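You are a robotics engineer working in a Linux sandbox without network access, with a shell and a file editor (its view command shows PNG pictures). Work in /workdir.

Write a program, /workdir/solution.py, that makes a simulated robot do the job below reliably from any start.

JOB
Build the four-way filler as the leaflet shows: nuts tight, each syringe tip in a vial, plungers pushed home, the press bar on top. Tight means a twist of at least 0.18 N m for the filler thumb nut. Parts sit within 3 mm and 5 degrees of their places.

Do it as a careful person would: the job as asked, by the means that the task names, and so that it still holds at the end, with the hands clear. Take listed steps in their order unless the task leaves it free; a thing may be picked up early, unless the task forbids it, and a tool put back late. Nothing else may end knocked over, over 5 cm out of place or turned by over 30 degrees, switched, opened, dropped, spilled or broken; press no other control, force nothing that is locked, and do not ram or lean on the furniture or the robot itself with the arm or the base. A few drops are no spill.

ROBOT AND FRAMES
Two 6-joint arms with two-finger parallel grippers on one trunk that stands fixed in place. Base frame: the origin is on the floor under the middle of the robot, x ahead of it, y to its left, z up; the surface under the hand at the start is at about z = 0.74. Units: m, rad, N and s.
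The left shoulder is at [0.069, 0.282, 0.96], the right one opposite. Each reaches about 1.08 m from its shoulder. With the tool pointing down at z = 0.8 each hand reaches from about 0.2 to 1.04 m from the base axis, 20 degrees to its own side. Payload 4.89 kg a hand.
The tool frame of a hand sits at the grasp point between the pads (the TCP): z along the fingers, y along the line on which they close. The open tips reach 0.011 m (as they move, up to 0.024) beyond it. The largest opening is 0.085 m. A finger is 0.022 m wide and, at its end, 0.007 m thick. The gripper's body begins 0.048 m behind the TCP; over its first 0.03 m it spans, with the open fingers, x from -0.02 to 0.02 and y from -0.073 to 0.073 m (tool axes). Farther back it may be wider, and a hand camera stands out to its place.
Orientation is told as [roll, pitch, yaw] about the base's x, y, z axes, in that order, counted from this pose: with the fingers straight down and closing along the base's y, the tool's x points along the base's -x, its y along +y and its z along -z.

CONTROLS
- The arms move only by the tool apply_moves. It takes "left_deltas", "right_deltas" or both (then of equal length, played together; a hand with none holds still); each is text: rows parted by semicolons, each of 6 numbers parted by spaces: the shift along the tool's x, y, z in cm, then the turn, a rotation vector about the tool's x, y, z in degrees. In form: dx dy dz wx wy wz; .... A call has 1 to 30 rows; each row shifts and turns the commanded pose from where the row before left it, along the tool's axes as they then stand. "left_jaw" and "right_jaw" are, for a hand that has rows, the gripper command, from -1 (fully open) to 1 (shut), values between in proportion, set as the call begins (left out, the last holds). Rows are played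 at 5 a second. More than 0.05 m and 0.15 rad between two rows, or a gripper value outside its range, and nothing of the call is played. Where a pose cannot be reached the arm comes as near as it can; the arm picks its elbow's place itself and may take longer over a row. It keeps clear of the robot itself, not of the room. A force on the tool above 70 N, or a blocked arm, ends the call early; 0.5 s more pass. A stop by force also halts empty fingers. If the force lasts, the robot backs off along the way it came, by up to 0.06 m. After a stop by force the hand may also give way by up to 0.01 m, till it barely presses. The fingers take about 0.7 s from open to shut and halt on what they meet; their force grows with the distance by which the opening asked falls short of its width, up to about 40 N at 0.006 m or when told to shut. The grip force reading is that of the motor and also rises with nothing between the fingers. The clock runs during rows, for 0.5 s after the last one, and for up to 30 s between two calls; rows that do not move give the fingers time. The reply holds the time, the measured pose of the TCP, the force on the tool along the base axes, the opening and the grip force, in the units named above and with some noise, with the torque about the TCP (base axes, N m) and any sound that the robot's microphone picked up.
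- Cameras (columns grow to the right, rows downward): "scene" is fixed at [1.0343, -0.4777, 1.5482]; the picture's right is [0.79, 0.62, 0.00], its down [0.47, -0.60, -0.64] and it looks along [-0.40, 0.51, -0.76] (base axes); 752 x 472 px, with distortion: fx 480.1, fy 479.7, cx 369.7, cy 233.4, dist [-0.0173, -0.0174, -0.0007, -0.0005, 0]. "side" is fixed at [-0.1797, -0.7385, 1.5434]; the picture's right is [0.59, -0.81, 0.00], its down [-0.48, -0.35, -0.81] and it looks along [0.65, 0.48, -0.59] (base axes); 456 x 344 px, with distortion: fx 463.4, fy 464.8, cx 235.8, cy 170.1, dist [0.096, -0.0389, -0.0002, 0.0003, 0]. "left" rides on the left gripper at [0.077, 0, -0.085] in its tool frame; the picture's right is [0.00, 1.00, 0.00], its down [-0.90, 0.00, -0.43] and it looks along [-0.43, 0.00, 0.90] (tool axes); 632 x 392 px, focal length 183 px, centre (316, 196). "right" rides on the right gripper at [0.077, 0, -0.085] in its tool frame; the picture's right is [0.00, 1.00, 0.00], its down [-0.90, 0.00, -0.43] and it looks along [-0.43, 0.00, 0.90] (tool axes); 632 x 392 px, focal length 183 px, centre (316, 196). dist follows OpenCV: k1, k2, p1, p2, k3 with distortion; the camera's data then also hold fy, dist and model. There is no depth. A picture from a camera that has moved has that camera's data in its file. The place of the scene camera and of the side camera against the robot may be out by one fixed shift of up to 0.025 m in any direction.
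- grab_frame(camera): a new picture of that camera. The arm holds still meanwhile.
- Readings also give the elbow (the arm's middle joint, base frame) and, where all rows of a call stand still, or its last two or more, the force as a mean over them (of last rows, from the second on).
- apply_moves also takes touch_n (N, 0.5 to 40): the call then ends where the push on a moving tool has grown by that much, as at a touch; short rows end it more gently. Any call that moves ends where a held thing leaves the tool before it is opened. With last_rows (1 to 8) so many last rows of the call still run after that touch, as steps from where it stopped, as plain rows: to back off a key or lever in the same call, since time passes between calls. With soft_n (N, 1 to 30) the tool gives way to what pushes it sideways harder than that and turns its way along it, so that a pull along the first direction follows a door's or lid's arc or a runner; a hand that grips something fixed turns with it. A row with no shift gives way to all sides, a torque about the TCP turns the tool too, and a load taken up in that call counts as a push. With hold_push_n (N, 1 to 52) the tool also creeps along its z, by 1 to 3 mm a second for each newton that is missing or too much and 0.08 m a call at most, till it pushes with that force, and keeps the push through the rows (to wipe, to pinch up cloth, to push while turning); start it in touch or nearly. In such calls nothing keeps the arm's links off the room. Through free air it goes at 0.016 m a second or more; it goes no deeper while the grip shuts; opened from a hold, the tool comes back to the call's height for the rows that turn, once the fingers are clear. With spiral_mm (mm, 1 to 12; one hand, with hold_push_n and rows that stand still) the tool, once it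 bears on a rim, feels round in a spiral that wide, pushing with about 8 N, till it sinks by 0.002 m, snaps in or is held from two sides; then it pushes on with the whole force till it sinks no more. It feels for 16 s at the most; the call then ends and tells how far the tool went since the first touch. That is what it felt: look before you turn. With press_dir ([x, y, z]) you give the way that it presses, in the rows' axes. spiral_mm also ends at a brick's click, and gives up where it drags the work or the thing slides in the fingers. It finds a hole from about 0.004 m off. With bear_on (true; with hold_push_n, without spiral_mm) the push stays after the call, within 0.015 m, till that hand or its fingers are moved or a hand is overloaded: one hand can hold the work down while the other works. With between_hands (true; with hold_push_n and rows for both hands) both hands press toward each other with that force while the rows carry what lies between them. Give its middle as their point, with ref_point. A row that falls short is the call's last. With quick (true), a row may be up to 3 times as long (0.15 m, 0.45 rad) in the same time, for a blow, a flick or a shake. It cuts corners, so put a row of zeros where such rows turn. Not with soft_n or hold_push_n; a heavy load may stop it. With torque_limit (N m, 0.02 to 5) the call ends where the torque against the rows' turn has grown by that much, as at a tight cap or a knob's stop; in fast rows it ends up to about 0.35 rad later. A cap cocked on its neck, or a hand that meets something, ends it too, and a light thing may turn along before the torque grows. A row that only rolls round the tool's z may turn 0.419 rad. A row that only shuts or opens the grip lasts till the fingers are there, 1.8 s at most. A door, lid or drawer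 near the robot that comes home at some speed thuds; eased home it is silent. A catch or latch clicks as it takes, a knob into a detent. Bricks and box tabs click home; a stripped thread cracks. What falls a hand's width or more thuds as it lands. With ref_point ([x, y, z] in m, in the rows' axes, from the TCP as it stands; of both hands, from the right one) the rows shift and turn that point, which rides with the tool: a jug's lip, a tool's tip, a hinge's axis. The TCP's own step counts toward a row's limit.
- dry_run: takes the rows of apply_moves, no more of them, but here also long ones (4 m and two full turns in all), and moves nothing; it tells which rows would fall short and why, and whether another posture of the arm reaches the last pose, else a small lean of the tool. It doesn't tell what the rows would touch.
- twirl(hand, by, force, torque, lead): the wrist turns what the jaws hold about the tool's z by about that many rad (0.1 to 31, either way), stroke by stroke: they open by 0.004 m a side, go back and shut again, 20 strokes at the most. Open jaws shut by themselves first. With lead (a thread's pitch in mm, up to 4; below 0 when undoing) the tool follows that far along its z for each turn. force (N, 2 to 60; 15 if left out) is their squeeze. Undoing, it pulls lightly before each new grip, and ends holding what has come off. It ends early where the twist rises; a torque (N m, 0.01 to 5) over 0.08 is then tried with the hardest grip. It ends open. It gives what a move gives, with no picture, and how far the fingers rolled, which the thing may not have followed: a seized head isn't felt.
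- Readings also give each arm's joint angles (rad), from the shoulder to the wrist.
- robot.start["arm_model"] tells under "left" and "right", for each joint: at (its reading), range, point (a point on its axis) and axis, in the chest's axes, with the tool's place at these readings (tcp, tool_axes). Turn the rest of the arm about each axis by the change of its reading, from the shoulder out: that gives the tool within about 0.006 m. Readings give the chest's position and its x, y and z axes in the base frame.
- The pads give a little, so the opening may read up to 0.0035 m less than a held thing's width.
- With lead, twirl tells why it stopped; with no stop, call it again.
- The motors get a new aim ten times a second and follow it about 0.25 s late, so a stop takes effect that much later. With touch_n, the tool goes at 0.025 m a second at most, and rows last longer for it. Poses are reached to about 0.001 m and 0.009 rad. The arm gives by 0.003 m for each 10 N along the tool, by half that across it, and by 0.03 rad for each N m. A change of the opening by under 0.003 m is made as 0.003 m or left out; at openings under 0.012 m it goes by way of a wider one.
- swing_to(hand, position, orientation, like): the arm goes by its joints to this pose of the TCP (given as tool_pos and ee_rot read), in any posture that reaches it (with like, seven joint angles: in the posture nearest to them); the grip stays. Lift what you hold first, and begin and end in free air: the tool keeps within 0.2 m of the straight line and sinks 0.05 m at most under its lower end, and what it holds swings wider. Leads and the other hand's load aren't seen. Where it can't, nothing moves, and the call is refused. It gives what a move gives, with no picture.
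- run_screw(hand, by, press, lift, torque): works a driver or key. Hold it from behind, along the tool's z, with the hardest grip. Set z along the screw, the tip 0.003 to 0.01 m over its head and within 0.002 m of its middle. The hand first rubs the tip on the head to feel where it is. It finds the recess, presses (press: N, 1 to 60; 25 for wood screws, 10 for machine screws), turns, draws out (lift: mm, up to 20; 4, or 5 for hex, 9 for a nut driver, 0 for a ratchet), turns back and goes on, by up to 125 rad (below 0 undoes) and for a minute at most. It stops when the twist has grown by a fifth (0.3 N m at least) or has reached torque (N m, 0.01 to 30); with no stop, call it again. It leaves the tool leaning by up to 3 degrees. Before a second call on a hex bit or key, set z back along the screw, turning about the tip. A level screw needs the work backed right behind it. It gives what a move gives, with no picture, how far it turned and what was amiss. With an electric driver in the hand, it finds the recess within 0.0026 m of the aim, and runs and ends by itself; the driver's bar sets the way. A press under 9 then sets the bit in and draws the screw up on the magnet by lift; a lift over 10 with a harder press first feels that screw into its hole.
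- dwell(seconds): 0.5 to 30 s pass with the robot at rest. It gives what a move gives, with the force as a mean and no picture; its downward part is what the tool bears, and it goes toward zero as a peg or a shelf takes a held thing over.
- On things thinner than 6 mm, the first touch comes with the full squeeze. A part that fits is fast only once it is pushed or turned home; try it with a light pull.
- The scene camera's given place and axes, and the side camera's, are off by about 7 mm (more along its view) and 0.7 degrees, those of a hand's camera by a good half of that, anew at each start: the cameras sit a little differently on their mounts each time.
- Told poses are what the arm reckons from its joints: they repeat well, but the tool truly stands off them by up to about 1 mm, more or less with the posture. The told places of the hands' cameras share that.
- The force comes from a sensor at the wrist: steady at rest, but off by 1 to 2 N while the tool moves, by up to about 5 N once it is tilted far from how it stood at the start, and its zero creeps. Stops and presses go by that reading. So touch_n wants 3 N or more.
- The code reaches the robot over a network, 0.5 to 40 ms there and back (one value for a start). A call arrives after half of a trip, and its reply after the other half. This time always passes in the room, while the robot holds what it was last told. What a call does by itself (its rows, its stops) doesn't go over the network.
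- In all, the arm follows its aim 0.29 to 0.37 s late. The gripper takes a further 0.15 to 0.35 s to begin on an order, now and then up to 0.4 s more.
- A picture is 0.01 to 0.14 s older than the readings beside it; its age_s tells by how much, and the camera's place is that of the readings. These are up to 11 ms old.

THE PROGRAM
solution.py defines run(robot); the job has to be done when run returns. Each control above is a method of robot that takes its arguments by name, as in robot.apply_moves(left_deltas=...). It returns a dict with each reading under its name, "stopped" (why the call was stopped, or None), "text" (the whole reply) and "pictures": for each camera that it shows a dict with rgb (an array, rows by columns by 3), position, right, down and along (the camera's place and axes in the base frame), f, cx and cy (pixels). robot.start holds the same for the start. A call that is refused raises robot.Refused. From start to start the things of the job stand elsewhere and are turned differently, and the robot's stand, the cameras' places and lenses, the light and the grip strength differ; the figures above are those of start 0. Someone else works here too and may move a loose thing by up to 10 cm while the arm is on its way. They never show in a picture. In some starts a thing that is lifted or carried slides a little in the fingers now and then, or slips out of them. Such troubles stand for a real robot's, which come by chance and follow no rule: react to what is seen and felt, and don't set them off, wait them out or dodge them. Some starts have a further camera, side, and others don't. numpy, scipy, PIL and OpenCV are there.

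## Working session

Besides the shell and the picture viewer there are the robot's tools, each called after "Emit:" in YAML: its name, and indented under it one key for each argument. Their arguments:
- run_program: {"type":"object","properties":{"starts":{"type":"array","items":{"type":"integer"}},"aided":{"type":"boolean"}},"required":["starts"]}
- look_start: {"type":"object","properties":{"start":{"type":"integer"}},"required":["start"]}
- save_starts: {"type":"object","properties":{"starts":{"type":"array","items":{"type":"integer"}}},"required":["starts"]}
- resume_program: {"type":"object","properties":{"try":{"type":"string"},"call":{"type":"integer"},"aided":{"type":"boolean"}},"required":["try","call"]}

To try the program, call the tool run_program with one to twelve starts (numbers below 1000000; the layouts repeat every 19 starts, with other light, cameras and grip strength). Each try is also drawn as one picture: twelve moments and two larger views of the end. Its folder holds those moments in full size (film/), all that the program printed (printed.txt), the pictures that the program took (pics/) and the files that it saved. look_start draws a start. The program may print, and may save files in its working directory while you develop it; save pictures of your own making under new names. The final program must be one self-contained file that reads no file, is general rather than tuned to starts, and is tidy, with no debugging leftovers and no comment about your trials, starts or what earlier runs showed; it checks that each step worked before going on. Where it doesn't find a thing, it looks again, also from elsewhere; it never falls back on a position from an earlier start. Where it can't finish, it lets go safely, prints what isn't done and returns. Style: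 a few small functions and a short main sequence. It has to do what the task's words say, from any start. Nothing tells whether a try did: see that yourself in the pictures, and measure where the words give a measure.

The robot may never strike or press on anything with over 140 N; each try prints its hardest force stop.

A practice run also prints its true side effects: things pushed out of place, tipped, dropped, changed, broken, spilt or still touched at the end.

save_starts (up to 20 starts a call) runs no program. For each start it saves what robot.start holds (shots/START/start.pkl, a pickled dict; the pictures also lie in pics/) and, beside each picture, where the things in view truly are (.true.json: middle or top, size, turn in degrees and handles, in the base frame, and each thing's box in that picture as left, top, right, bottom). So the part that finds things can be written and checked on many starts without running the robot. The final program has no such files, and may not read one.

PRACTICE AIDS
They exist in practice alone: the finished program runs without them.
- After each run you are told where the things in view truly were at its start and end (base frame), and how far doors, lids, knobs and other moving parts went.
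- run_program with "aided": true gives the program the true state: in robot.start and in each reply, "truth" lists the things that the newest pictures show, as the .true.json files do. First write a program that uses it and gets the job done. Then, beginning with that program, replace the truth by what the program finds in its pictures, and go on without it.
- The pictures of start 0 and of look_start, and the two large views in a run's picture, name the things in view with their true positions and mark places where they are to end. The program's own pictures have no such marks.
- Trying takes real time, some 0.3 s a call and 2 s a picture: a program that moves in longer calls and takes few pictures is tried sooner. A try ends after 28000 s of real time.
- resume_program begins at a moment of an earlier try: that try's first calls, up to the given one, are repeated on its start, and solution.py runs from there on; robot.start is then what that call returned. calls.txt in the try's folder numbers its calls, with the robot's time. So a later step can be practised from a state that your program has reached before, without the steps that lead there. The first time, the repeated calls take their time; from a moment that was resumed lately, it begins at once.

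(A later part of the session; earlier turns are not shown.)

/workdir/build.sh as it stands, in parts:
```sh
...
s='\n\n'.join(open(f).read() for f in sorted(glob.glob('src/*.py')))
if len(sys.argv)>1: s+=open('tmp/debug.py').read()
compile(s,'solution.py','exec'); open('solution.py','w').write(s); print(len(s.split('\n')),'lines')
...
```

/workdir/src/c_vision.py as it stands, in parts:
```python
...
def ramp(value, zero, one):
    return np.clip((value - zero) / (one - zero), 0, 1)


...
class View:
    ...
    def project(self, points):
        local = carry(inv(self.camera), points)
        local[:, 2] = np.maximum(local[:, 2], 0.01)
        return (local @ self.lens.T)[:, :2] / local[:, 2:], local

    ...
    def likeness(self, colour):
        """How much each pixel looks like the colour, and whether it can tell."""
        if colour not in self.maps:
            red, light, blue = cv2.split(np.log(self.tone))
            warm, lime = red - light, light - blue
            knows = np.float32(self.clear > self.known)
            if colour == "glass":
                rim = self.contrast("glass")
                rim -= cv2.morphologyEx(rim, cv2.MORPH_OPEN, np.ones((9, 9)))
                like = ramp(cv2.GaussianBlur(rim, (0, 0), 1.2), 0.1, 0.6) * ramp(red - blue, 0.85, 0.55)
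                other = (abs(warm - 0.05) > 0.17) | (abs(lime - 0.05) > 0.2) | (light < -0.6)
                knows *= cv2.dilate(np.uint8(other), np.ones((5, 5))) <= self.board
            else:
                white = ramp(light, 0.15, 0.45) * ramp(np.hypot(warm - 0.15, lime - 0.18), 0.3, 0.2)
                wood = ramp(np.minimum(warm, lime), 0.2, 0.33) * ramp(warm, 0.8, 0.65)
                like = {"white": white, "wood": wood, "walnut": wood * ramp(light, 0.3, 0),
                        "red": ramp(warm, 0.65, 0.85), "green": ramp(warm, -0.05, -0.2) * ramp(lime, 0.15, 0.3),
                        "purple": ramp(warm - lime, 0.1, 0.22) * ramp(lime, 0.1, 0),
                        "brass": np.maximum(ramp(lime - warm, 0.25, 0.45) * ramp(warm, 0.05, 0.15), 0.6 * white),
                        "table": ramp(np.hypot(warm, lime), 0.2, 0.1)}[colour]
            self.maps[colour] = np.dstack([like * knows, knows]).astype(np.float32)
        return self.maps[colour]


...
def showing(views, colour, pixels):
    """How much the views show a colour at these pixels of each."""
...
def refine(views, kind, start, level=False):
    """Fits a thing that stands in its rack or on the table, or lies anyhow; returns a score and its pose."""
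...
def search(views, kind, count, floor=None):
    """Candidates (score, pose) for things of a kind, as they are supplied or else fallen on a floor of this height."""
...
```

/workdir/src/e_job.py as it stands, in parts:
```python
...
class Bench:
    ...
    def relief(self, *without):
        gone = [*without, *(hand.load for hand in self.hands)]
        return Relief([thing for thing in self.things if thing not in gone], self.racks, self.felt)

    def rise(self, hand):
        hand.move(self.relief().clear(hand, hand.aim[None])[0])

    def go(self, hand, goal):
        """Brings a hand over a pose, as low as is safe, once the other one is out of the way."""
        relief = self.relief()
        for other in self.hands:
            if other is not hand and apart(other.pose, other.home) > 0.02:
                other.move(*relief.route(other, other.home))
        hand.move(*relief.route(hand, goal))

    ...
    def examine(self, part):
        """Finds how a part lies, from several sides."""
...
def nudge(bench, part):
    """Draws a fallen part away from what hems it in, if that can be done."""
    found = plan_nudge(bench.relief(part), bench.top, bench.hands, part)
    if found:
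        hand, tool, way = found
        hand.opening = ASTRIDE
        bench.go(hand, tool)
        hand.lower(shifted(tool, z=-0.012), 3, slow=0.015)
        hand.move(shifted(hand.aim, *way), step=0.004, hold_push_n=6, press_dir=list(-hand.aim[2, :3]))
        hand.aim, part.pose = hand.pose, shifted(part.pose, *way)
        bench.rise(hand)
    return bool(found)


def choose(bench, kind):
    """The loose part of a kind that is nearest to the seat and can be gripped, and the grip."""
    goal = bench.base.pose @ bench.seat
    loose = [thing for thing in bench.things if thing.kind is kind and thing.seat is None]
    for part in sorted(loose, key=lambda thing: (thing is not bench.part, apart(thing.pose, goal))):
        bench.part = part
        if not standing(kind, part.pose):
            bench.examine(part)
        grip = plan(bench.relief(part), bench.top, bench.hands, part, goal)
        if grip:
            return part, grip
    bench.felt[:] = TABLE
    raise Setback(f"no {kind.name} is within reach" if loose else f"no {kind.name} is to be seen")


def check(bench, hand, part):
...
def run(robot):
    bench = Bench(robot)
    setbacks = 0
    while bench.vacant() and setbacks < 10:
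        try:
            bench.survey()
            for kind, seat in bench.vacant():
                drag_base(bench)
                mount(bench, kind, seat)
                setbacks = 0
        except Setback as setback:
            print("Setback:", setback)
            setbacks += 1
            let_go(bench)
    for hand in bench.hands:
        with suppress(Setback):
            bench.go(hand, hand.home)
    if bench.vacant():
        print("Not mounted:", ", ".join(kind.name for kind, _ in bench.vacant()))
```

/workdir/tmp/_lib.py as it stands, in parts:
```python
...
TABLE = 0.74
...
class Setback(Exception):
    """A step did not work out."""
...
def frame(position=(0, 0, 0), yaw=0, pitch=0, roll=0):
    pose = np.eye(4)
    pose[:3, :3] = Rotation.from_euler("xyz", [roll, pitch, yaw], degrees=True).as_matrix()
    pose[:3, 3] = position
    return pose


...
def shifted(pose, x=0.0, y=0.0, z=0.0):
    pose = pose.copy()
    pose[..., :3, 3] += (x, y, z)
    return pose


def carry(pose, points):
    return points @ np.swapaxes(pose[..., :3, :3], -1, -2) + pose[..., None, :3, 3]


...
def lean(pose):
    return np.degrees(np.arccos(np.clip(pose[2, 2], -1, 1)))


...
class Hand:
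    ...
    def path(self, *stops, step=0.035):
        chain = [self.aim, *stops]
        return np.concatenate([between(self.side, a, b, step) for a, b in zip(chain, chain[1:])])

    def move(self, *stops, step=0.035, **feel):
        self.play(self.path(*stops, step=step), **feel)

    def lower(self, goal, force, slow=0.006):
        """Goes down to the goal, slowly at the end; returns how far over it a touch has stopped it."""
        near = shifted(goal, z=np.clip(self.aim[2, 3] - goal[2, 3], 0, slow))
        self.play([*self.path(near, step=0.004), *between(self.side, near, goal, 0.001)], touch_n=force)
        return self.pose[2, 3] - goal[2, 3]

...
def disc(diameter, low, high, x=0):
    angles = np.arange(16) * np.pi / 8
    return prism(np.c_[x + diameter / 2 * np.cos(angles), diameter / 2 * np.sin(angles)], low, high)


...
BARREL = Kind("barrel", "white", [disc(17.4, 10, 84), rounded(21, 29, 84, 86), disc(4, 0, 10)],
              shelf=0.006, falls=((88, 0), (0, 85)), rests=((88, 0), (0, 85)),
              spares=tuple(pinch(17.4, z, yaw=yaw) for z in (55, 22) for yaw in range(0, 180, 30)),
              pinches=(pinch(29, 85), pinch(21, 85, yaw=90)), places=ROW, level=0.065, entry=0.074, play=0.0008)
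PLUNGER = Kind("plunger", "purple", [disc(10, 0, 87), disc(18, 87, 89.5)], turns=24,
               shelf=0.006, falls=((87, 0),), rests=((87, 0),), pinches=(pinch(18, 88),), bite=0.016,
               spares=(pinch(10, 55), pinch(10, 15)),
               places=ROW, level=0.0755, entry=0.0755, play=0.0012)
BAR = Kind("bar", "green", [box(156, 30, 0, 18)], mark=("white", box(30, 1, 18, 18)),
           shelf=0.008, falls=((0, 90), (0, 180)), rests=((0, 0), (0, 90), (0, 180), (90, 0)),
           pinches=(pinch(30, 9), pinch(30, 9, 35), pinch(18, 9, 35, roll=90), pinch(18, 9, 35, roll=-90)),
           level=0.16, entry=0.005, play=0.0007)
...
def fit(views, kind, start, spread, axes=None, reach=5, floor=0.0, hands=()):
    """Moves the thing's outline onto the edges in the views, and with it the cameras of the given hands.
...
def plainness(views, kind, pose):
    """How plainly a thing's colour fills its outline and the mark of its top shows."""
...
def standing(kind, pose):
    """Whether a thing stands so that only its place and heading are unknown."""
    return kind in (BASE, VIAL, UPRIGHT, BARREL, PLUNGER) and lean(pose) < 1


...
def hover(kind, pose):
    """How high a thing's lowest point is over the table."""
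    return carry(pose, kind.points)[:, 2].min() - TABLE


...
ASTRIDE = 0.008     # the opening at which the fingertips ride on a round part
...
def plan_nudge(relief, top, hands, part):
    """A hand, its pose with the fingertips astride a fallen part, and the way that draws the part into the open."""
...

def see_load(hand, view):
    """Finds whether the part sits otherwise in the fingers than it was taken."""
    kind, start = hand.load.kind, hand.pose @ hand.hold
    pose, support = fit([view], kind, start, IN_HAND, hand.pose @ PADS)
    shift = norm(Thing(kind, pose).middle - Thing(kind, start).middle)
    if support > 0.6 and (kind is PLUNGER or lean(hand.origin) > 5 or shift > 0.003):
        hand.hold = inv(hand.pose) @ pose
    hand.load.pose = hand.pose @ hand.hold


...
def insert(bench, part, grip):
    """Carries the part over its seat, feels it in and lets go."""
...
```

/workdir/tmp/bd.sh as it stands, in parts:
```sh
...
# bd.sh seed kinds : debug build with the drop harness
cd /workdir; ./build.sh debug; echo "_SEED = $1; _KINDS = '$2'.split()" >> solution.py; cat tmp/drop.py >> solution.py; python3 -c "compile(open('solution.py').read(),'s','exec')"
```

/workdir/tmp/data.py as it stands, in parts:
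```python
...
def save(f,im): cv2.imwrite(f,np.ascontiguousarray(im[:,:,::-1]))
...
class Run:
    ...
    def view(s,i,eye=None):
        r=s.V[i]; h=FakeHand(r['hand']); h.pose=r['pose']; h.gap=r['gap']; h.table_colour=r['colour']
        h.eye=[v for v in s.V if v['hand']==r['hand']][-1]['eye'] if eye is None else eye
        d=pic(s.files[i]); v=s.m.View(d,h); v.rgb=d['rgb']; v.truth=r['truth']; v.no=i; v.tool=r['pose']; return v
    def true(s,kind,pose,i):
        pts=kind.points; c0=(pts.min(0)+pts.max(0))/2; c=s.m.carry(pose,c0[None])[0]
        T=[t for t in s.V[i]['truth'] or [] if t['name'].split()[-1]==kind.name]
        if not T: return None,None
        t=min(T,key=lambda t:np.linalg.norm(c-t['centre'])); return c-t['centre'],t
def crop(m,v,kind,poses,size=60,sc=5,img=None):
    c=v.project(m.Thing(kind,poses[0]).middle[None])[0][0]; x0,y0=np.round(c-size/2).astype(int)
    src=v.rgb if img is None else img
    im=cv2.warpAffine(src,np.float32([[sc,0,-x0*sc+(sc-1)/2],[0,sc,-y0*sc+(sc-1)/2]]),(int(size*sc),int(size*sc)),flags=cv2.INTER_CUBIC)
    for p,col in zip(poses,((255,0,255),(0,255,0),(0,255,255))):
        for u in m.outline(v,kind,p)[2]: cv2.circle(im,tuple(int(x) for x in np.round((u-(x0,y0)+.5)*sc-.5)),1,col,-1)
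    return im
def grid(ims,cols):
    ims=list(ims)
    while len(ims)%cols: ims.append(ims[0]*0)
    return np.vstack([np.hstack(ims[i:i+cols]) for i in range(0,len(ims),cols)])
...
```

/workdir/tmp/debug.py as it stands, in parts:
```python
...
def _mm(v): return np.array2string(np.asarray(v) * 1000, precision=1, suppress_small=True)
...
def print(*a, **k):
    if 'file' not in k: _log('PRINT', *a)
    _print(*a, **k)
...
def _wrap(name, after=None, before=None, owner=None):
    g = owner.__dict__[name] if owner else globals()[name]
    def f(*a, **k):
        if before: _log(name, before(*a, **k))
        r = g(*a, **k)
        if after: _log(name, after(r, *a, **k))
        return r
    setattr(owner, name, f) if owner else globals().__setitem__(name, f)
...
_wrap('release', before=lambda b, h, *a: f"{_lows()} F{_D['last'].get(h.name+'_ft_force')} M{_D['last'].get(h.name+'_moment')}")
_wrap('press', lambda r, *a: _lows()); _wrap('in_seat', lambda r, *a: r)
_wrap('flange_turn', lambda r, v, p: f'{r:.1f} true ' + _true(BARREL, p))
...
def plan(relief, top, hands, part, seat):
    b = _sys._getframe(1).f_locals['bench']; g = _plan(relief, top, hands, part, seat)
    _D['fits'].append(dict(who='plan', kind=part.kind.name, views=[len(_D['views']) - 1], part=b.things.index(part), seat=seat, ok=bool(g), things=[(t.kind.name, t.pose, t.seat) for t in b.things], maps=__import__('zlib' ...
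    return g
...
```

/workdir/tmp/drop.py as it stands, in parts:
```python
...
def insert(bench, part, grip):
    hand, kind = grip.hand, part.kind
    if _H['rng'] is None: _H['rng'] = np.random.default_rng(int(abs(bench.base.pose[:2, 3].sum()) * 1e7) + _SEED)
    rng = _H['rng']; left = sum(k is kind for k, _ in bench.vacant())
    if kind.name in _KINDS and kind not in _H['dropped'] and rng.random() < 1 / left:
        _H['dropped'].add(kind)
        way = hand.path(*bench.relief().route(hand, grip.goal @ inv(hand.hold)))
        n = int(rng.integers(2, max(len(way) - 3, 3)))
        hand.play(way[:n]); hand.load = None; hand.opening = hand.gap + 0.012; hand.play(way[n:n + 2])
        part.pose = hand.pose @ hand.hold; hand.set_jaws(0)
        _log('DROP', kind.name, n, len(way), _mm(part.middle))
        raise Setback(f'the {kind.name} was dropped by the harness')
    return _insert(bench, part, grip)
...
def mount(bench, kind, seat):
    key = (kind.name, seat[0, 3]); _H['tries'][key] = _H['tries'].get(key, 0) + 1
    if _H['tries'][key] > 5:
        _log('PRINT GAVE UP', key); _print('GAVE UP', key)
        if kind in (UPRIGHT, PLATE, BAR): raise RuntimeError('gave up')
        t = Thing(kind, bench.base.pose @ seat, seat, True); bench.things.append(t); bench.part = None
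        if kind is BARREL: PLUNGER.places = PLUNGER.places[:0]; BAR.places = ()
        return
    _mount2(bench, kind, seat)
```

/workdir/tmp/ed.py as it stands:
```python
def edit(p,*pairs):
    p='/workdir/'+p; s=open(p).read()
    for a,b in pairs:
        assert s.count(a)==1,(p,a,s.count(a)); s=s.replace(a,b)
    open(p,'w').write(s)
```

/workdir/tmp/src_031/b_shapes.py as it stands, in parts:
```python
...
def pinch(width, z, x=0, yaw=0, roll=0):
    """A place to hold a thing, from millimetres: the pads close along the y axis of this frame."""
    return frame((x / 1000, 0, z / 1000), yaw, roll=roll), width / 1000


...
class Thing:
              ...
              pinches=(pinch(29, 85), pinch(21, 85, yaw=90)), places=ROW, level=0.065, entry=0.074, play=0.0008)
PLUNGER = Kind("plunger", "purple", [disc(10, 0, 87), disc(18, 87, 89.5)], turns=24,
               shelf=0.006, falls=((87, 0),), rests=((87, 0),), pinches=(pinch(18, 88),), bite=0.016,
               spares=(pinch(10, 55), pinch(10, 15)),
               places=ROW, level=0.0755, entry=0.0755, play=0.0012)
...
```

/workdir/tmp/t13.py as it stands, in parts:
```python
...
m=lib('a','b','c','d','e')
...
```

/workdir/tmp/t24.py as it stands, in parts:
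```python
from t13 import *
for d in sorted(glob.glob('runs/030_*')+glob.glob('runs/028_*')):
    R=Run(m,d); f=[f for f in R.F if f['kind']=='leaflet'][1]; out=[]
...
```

View /workdir/tmp/o.png

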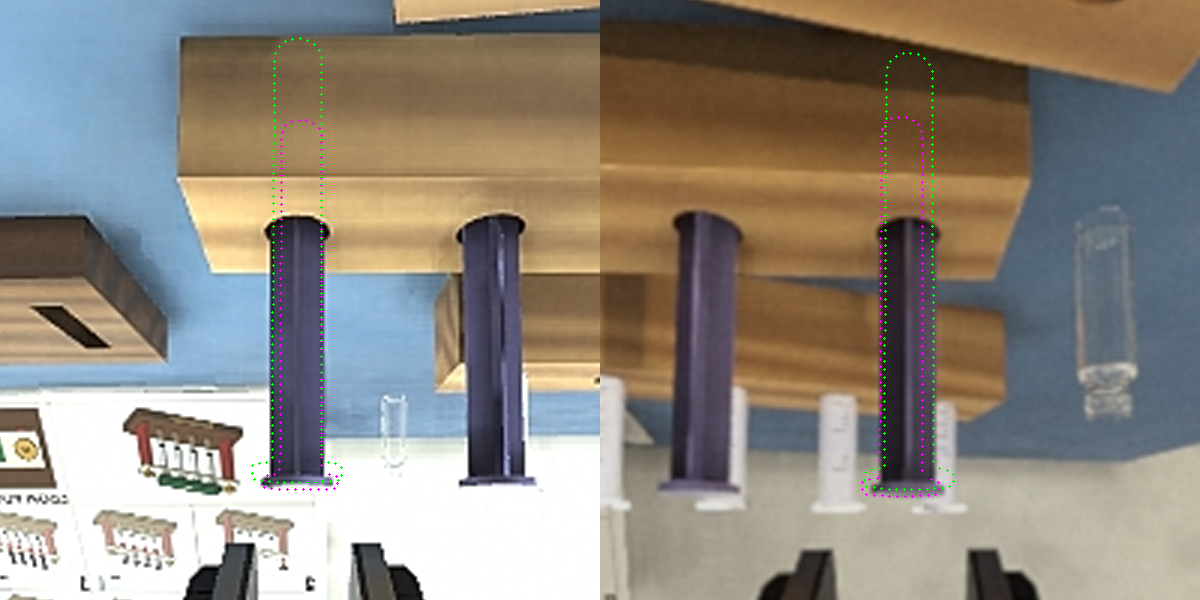

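```bash
cd /workdir && cat > tmp/t31.py <<'E'
from t13 import *
ims=[];S=[]
for d in sorted(glob.glob('runs/031_*')):
    try: R=Run(m,d)
    except Exception as e: print(d,e); continue
    for f in R.F:
        if f['kind']=='plunger' and f['who'] in('pick',) and m.lean(f['pose'])>45:
            v=R.view(f['views'][0]); ims.append(crop(m,v,m.PLUNGER,[f['pose']],size=130,sc=3)); print(d,f['views'],R.true(m.PLUNGER,f['pose'],f['views'][0]))
save('tmp/o.png',grid(ims[:8],4))
E
python3 tmp/t31.py
```

```text
runs/031_start0 [366] (array([ 0.056, -0.11 , -0.042]), {'name': 'filler plunger', 'centre': [0.661, 0.317, 0.791], 'size': [0.018, 0.018, 0.09], 'yaw': -95.0, 'tilt': 0, 'foot_top_z': [0.746, 0.835]})
runs/031_start0 [391] (array([ 0.059, -0.11 , -0.042]), {'name': 'filler plunger', 'centre': [0.661, 0.317, 0.791], 'size': [0.018, 0.018, 0.09], 'yaw': -95.0, 'tilt': 0, 'foot_top_z': [0.746, 0.835]})
runs/031_start0 [416] (array([ 0.057, -0.109, -0.042]), {'name': 'filler plunger', 'centre': [0.661, 0.317, 0.791], 'size': [0.018, 0.018, 0.09], 'yaw': -95.0, 'tilt': 0, 'foot_top_z': [0.746, 0.835]})
runs/031_start0 [441] (array([ 0.058, -0.106, -0.039]), {'name': 'filler plunger', 'centre': [0.661, 0.317, 0.791], 'size': [0.018, 0.018, 0.09], 'yaw': -95.0, 'tilt': 0, 'foot_top_z': [0.746, 0.835]})
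runs/031_start0 [446] (array([-0.06 , -0.251, -0.042]), {'name': 'filler plunger', 'centre': [0.661, 0.317, 0.791], 'size': [0.018, 0.018, 0.09], 'yaw': -95.0, 'tilt': 0, 'foot_top_z': [0.746, 0.835]})
```

View /workdir/tmp/o.png

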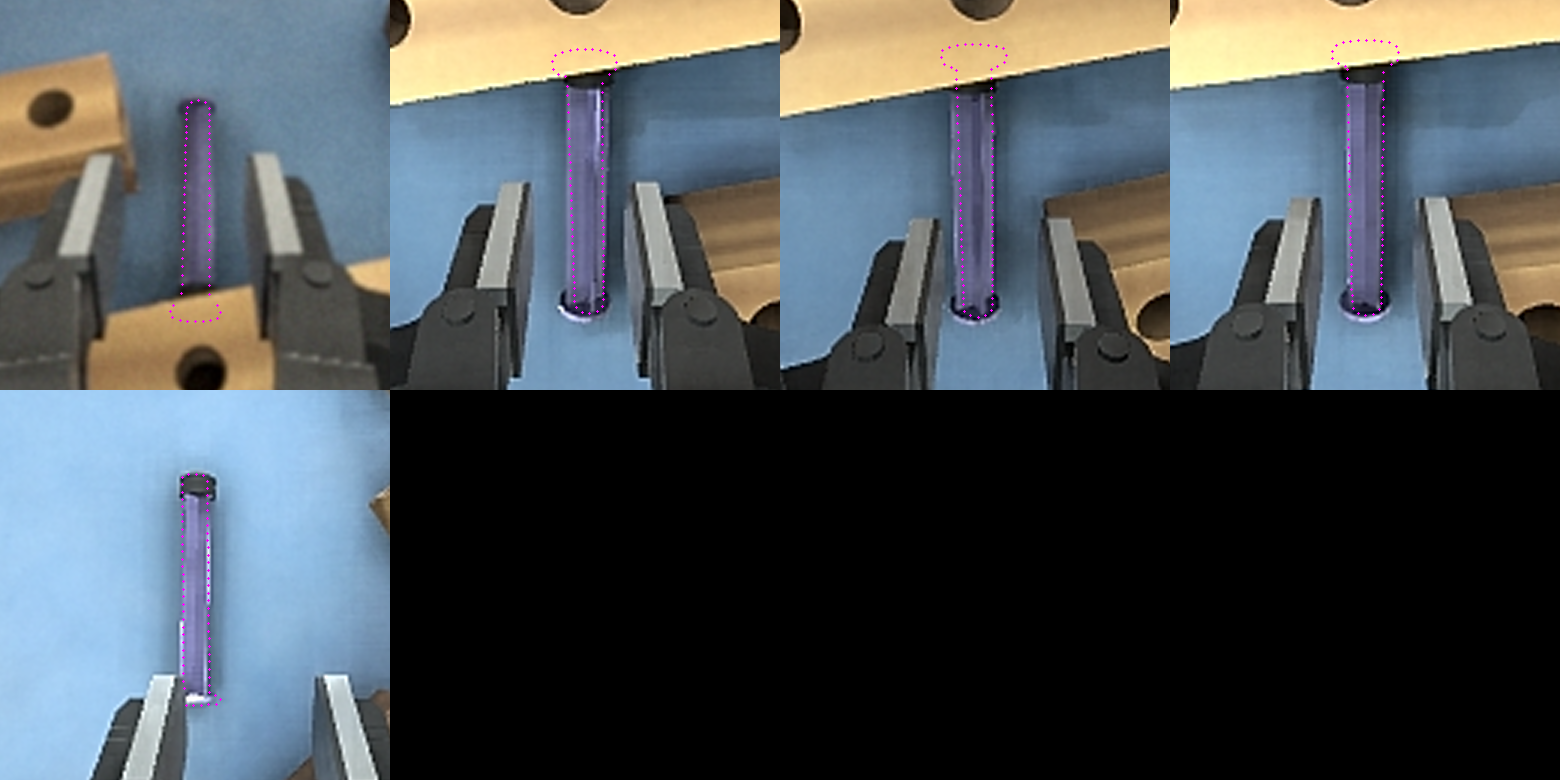

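```bash
cd /workdir && cat > tmp/t32.py <<'E'
from t13 import *
old=m.PLUNGER
import dataclasses
rows={}
K={'old':old}
for d in (11,12,12.6): K[d]=dataclasses.replace(old,solids=[m.disc(d,6,87),m.disc(18,87,89.5)],extras=[m.disc(14,0,6)])
for d in sorted(glob.glob('runs/030_*')):
    R=Run(m,d); last=None
    for f in R.F:
        if f['kind']!='plunger': continue
        if f['who'] in('pick','see_load'):
            v=R.view(f['views'][0]); o={}
            for n,k in K.items():
                p,s=m.fit([v],k,f['start'],f['spread'],f['axes'],f['reach'],f['floor'])
                pt=np.array([[0,0,.088 if f['who']=='pick' else 0]])
                o[n]=(p,s)
                rows.setdefault((f['who'],n),[]).append([s,m.plainness([v],k,p),*(1000*(m.carry(p,pt)-m.carry(f['start'],pt))[0]@v.tool[:3,:3])])
            last=(f,v,o)
        if f['who']=='peck' and f['found'] is not None and last[0]['who']=='see_load':
            g,v,o=last
            for n in K:
                hold=np.linalg.inv(v.tool)@o[n][0]
                tip=(f['found']@hold)[:3,3]; goal=(f['tool']@f['hold'])[:3,3]
                e=(tip-goal)*(1,1,0)
                rows.setdefault(('peck',n),[]).append([f['n'],0,*(1000*e@v.tool[:3,:3])])
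for k,r in rows.items():
    r=np.array(r); print(k,len(r),'mean',r.mean(0).round(2),'sd',r.std(0).round(2),'min',r.min(0)[:2].round(2))
E
python3 tmp/t32.py
```

```text
('pick', 'old') 36 mean [ 0.65  0.62 -0.05  0.01  0.01] sd [0.12 0.08 0.87 0.77 0.1 ] min [0.28 0.37]
('pick', 11) 36 mean [ 0.73  0.63 -0.26  0.08  0.02] sd [0.09 0.08 0.9  0.86 0.1 ] min [0.45 0.36]
('pick', 12) 36 mean [ 0.75  0.59 -0.55  0.1   0.03] sd [0.13 0.1  0.95 0.87 0.13] min [0.44 0.3 ]
('pick', 12.6) 36 mean [ 0.74  0.56 -0.73  0.12  0.04] sd [0.14 0.11 1.03 0.89 0.15] min [0.47 0.26]
('see_load', 'old') 36 mean [ 0.74  0.59 -0.25 -0.01  0.15] sd [0.14 0.14 1.68 0.35 0.5 ] min [0.39 0.24]
('see_load', 11) 36 mean [ 0.79  0.55  1.87 -0.01 -0.22] sd [0.12 0.15 2.14 0.37 0.73] min [0.33 0.21]
('see_load', 12) 36 mean [ 0.79  0.48  1.85 -0.03 -0.34] sd [0.13 0.17 2.24 0.36 0.78] min [0.31 0.16]
('see_load', 12.6) 36 mean [ 0.78  0.42  1.93 -0.02 -0.41] sd [0.14 0.17 2.12 0.36 0.81] min [0.3  0.09]
('peck', 'old') 36 mean [ 2.19  0.   -0.06 -0.09 -0.  ] sd [4.01 0.   0.99 0.49 0.04] min [1. 0.]
('peck', 11) 36 mean [ 2.19  0.    2.09 -0.09 -0.15] sd [4.01 0.   1.44 0.56 0.38] min [1. 0.]
('peck', 12) 36 mean [ 2.19  0.    2.07 -0.11 -0.16] sd [4.01 0.   1.67 0.58 0.4 ] min [1. 0.]
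('peck', 12.6) 36 mean [ 2.19  0.    2.16 -0.1  -0.15] sd [4.01 0.   1.42 0.58 0.39] min [1. 0.]
```

```bash
cd /workdir && sed -i 's/^for d in (11,12,12.6).*/for d,lo in ((11,0),(11,1.5),(11.5,0),(11.5,2)): K[d,lo]=dataclasses.replace(old,solids=[m.disc(d,lo,87),m.disc(18,87,89.5)])/' tmp/t32.py && python3 tmp/t32.py | sort; grep -n "plunger" runs/031_start0/log.txt | grep -n "examine\|found\|PRINT" | tail -30 | cut -c1-200
```

```text
('peck', 'old') 36 mean [ 2.19  0.   -0.06 -0.09 -0.  ] sd [4.01 0.   0.99 0.49 0.04] min [1. 0.]
('peck', (11, 0)) 36 mean [ 2.19  0.   -0.05 -0.09 -0.01] sd [4.01 0.   0.95 0.55 0.04] min [1. 0.]
('peck', (11, 1.5)) 36 mean [ 2.19  0.    0.51 -0.09 -0.04] sd [4.01 0.   1.09 0.55 0.11] min [1. 0.]
('peck', (11.5, 0)) 36 mean [ 2.19  0.   -0.13 -0.09 -0.01] sd [4.01 0.   1.12 0.56 0.05] min [1. 0.]
('peck', (11.5, 2)) 36 mean [ 2.19  0.    0.59 -0.09 -0.06] sd [4.01 0.   1.18 0.55 0.15] min [1. 0.]
('pick', 'old') 36 mean [ 0.65  0.62 -0.05  0.01  0.01] sd [0.12 0.08 0.87 0.77 0.1 ] min [0.28 0.37]
('pick', (11, 0)) 36 mean [ 0.73  0.6  -0.25  0.09  0.02] sd [0.1  0.08 0.9  0.85 0.1 ] min [0.42 0.34]
('pick', (11, 1.5)) 36 mean [ 0.72  0.61 -0.25  0.08  0.02] sd [0.09 0.08 0.9  0.85 0.1 ] min [0.44 0.35]
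('pick', (11.5, 0)) 36 mean [ 0.75  0.59 -0.4   0.09  0.02] sd [0.11 0.09 0.91 0.86 0.11] min [0.44 0.32]
('pick', (11.5, 2)) 36 mean [ 0.75  0.6  -0.41  0.09  0.02] sd [0.11 0.09 0.92 0.86 0.11] min [0.44 0.32]
('see_load', 'old') 36 mean [ 0.74  0.59 -0.25 -0.01  0.15] sd [0.14 0.14 1.68 0.35 0.5 ] min [0.39 0.24]
('see_load', (11, 0)) 36 mean [ 0.79  0.55 -0.25 -0.01  0.01] sd [0.13 0.15 1.71 0.39 0.53] min [0.31 0.21]
('see_load', (11, 1.5)) 36 mean [ 0.79  0.55  0.31 -0.01 -0.03] sd [0.12 0.15 1.84 0.38 0.54] min [0.3  0.21]
('see_load', (11.5, 0)) 36 mean [ 0.8   0.52 -0.33 -0.01 -0.03] sd [0.12 0.16 1.8  0.38 0.52] min [0.3  0.18]
('see_load', (11.5, 2)) 36 mean [ 0.79  0.52  0.38 -0.01 -0.1 ] sd [0.12 0.16 1.91 0.38 0.55] min [0.28 0.18]
8:188: 954  1928   found plunger 1.38[648.9,173.2,789.5]L0 1.37[656.2,269.,789.5]L0 1.33[660.4,316.6,789.5]L0 1.33[652.5,221.2,789.5]L0 
9:241:1085  2246   found plunger 1.42[656.2,268.9,789.5]L0 1.40[648.8,173.1,789.5]L0 1.37[660.2,316.5,789.5]L0 1.34[652.5,221.,789.5]L0 
10:287:1200  2693   found plunger 1.33[660.2,316.5,789.5]L0 1.26[655.7,268.3,789.5]L0 1.25[648.5,173.9,789.5]L0 1.14[652.,221.2,789.5]L0 
11:356:1350  3244   found plunger 1.08[660.7,316.2,789.5]L0 1.07[652.4,220.6,789.5]L0 1.04[655.4,268.7,789.5]L0 0.97[647.6,171.5,789.5]L0 
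21:414:1490  3656 PRINT Setback: the plunger was dropped by the harness
23:421:1538  3748   found plunger 1.28[660.,317.,789.5]L0 0.79[657.5,233.9,789.5]L0 
26:425:1542  3774 PRINT Setback: the plunger is not where it was
28:432:1589  3862   found plunger 1.22[724.9,203.5,749.4]L87 1.18[660.2,315.7,789.5]L0 
30:434:1598  3899   fit examine plunger v364 sup 0.49 pl 0.48 moved[-3.8  0.7 -0. ] err[  58.9 -112.4  -41.7] tilt 90.5/0
31:435:1598  3899   fit examine plunger v364 sup 0.43 pl 0.47 moved[-0.2  0.1 -3.3] err[  58.8 -112.3  -42.2] tilt 87.0/0
32:436:1598  3899   found plunger 0.96[721.1,204.2,749.4]L90 err[  58.9 -112.4  -41.7] tilt 90.5/0
34:439:1605  3927 PRINT Setback: the fingers met something over the plunger
37:447:1655  4029   found plunger 1.14[660.1,315.5,789.5]L0 1.02[727.4,203.9,749.9]L87 
39:449:1664  4065   fit examine plunger v388 sup 0.44 pl 0.47 moved[-0.7 -1.2 -1.1] err[  66.8 -114.6  -42.3] tilt 90.0/0
40:450:1664  4065   fit examine plunger v388 sup 0.41 pl 0.44 moved[-0.5  0.3 -1.7] err[  66.2 -114.4  -41.7] tilt 87.0/0
41:451:1664  4065   found plunger 0.86[720.9,204.2,749.,]L87 err[  58.7 -112.5  -41.9] tilt 87.0/0
43:454:1670  4086 PRINT Setback: the fingers did not close on the plunger
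46:462:1718  4179   found plunger 1.14[660.9,317.3,789.5]L0 1.00[721.,204.2,750.2]L87 
48:464:1727  4216   fit examine plunger v414 sup 0.48 pl 0.39 moved[ 0.3 -0.2 -1. ] err[  59.1 -112.7  -41.9] tilt 91.4/0
49:465:1727  4216   fit examine plunger v414 sup 0.40 pl 0.37 moved[-0.1  0.2 -3.2] err[  59.  -112.7  -41.7] tilt 87.0/0
50:466:1727  4216   found plunger 0.87[721.3,204.,749.1]L91 err[  59.1 -112.7  -41.9] tilt 91.4/0
52:469:1733  4237 PRINT Setback: the fingers did not close on the plunger
55:477:1781  4330   found plunger 1.25[718.5,210.4,749.7]L93 1.14[660.2,315.7,789.5]L0 
56:478:1781  4330 PRINT GAVE UP ('plunger', np.float64(0.02))
58:480:1790  4367   fit examine plunger v439 sup 0.52 pl 0.62 moved[0.6 0.8 2.8] err[  56.8 -105.6  -38.4] tilt 89.6/0
59:481:1790  4367   fit examine plunger v439 sup 0.48 pl 0.60 moved[ 0.  -0.2 -2. ] err[  57.  -105.7  -38.4] tilt 87.0/0
60:482:1790  4367   found plunger 1.11[722.,210.5,752.3]L87 err[  59.8 -106.3  -38.6] tilt 87.0/0
63:488:1807  4415   fit examine plunger v444 sup 0.50 pl 0.66 moved[-1.2  0.8 -2.9] err[ -62.7 -249.   -41.8] tilt 92.5/0
64:489:1807  4415   fit examine plunger v444 sup 0.46 pl 0.63 moved[-0.   0.  -2.6] err[ -62.6 -249.   -40.1] tilt 87.0/0
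65:490:1807  4415   found plunger 1.22[599.4,66.8,749.,]L87 err[ -60.7 -251.1  -41.9] tilt 87.0/0
```

```bash
cd /workdir && cat tmp/ed.py && python3 - <<'E'
import sys; sys.path.insert(0,'tmp')
from ed import edit
edit('src/b_shapes.py',('''[disc(10, 0, 87), disc(18, 87, 89.5)], turns=24,
               shelf=0.006, falls=((87, 0),), rests=((87, 0),), pinches=(pinch(18, 88),), bite=0.016,
               spares=(pinch(10, 55), pinch(10, 15)),''','''[disc(11, 0, 87), disc(18, 87, 89.5)], mark=("black", disc(8, 2, 4)), turns=24,
               shelf=0.006, falls=((88, 0),), rests=((88, 0),), pinches=(pinch(18, 88),), bite=0.016,
               spares=(pinch(11, 55), pinch(11, 20)),'''))
edit('src/c_vision.py',('''                        "table": ramp(''','''                        "black": ramp(light, -0.8, -1.2), "table": ramp('''))
E
cat > tmp/t33.py <<'E'
from t13 import *
K=m.PLUNGER
for d in sorted(glob.glob('runs/031_*')):
    R=Run(m,d); seen=set()
    for f in R.F:
        if f['kind']=='plunger' and f['who']=='examine' and tuple(sorted(f['views'])) not in seen:
            seen.add(tuple(sorted(f['views']))); vs=[R.view(i) for i in f['views']]
            p=f['pose']; mid=m.Thing(K,p).middle
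            q=m.frame(mid,180)@m.frame(-mid)@p
            F=[m.refine(vs,K,p),m.refine(vs,K,q)]
            G=sorted(m.search(vs,K,-1,0),key=lambda f:-f[0])[:2]
            print(d,f['views'],*[f'{s:.2f} L{m.lean(x):.0f} ax{x[:2,2].round(1)} blk {m.showing(vs,"black",[v.project(m.carry(x,K.mark[1]))[0] for v in vs]):.2f} |' for s,x in F+G])
E
python3 tmp/t33.py
```

```text
def edit(p,*pairs):
    p='/workdir/'+p; s=open(p).read()
    for a,b in pairs:
        assert s.count(a)==1,(p,a,s.count(a)); s=s.replace(a,b)
    open(p,'w').write(s)
runs/031_start0 [365, 363, 364] 1.02 L91 ax[-1.   0.3] blk 0.09 | 1.19 L90 ax[ 1.  -0.3] blk 0.56 | 1.12 L0 ax[-0. -0.] blk 0.32 | 1.09 L0 ax[-0. -0.] blk 0.14 |
runs/031_start0 [389, 390, 388] 0.96 L88 ax[ 1.  -0.3] blk 0.12 | 0.90 L88 ax[-1.   0.3] blk 0.11 | 1.09 L0 ax[-0. -0.] blk 0.13 | 1.06 L88 ax[ 1.  -0.3] blk 0.02 |
runs/031_start0 [415, 413, 414] 0.87 L88 ax[-1.   0.2] blk 0.10 | 1.10 L88 ax[ 1.  -0.2] blk 0.55 | 1.06 L88 ax[-1.   0.2] blk 0.07 | 1.01 L88 ax[ 1.  -0.2] blk 0.02 |
runs/031_start0 [440, 438, 439] 1.17 L90 ax[-1.   0.2] blk 0.18 | 1.34 L88 ax[ 1.  -0.2] blk 0.55 | 1.19 L90 ax[-1.   0.2] blk 0.17 | 1.08 L88 ax[ 1.  -0.2] blk 0.08 |
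runs/031_start0 [445, 443, 444] 1.23 L92 ax[-0.7  0.7] blk 0.03 | 1.48 L88 ax[ 0.7 -0.7] blk 0.64 | 1.25 L88 ax[ 0.7 -0.7] blk 0.17 | 1.17 L92 ax[-0.7  0.7] blk 0.01 |
```

```bash
cd /workdir && python3 - <<'E'
import sys; sys.path.insert(0,'tmp')
from ed import edit
edit('src/e_job.py',('''    """Draws a fallen part away from what hems it in, if that can be done."""
    found = plan_nudge(bench.relief(part), bench.top, bench.hands, part)
    if found:
        hand, tool, way = found
        hand.opening = ASTRIDE
        bench.go(hand, tool)
        hand.lower(shifted(tool, z=-0.012), 3, slow=0.015)
        hand.move(shifted(hand.aim, *way), step=0.004, hold_push_n=6, press_dir=list(-hand.aim[2, :3]))
        hand.aim, part.pose = hand.pose, shifted(part.pose, *way)
        bench.rise(hand)
    return bool(found)
''','''    """Draws a part that lies on the table away from what hems it in; returns whether that could be done."""
    if standing(part.kind, part.pose) or hover(part.kind, part.pose) > 0.003:
        return False
    found = plan_nudge(bench.relief(part), bench.top, bench.hands, part)
    if found:
        hand, tool, way = found
        hand.opening = ASTRIDE
        bench.go(hand, tool)
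        hand.lower(shifted(tool, z=-0.012), 3, slow=0.015)
        hand.move(shifted(hand.aim, *way), step=0.004, hold_push_n=6, press_dir=list(-hand.aim[2, :3]))
        hand.aim, part.pose = hand.pose, shifted(part.pose, *way)
        bench.rise(hand)
    return bool(found)
'''),('''        bench.part = part
        if not standing(kind, part.pose):
            bench.examine(part)
        grip = plan(bench.relief(part), bench.top, bench.hands, part, goal)
        if grip:
''','''        bench.part = part
        for nudges in range(4):
            if not standing(kind, part.pose):
                bench.examine(part)
            grip = plan(bench.relief(part), bench.top, bench.hands, part, goal)
            hemmed_in = grip is None or bench.felt.max() > TABLE + 0.001
            if nudges == 3 or not (hemmed_in and nudge(bench, part)):
                break
        if grip:
'''),('setbacks < 10','setbacks < 12'))
edit('tmp/drop.py',("rng.random() < 1 / left","rng.random() < 1 / max(left, 1)"),
("        if kind is BARREL: PLUNGER.places = PLUNGER.places[:0]; BAR.places = ()\n        return","        if kind is BARREL: PLUNGER.places = PLUNGER.places[:0]; BAR.places = ()\n        raise Setback('skipping')"))
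edit('tmp/debug.py',("_wrap('press',","_wrap('plan_nudge', lambda r, *a: r and f'{r[0].name} at{_mm(r[1][:3,3])} tilt {180-lean(r[1]):.0f} way{_mm(r[2])}')\n_wrap('press',"))
E
./build.sh debug
```

```text
1499 lines
```

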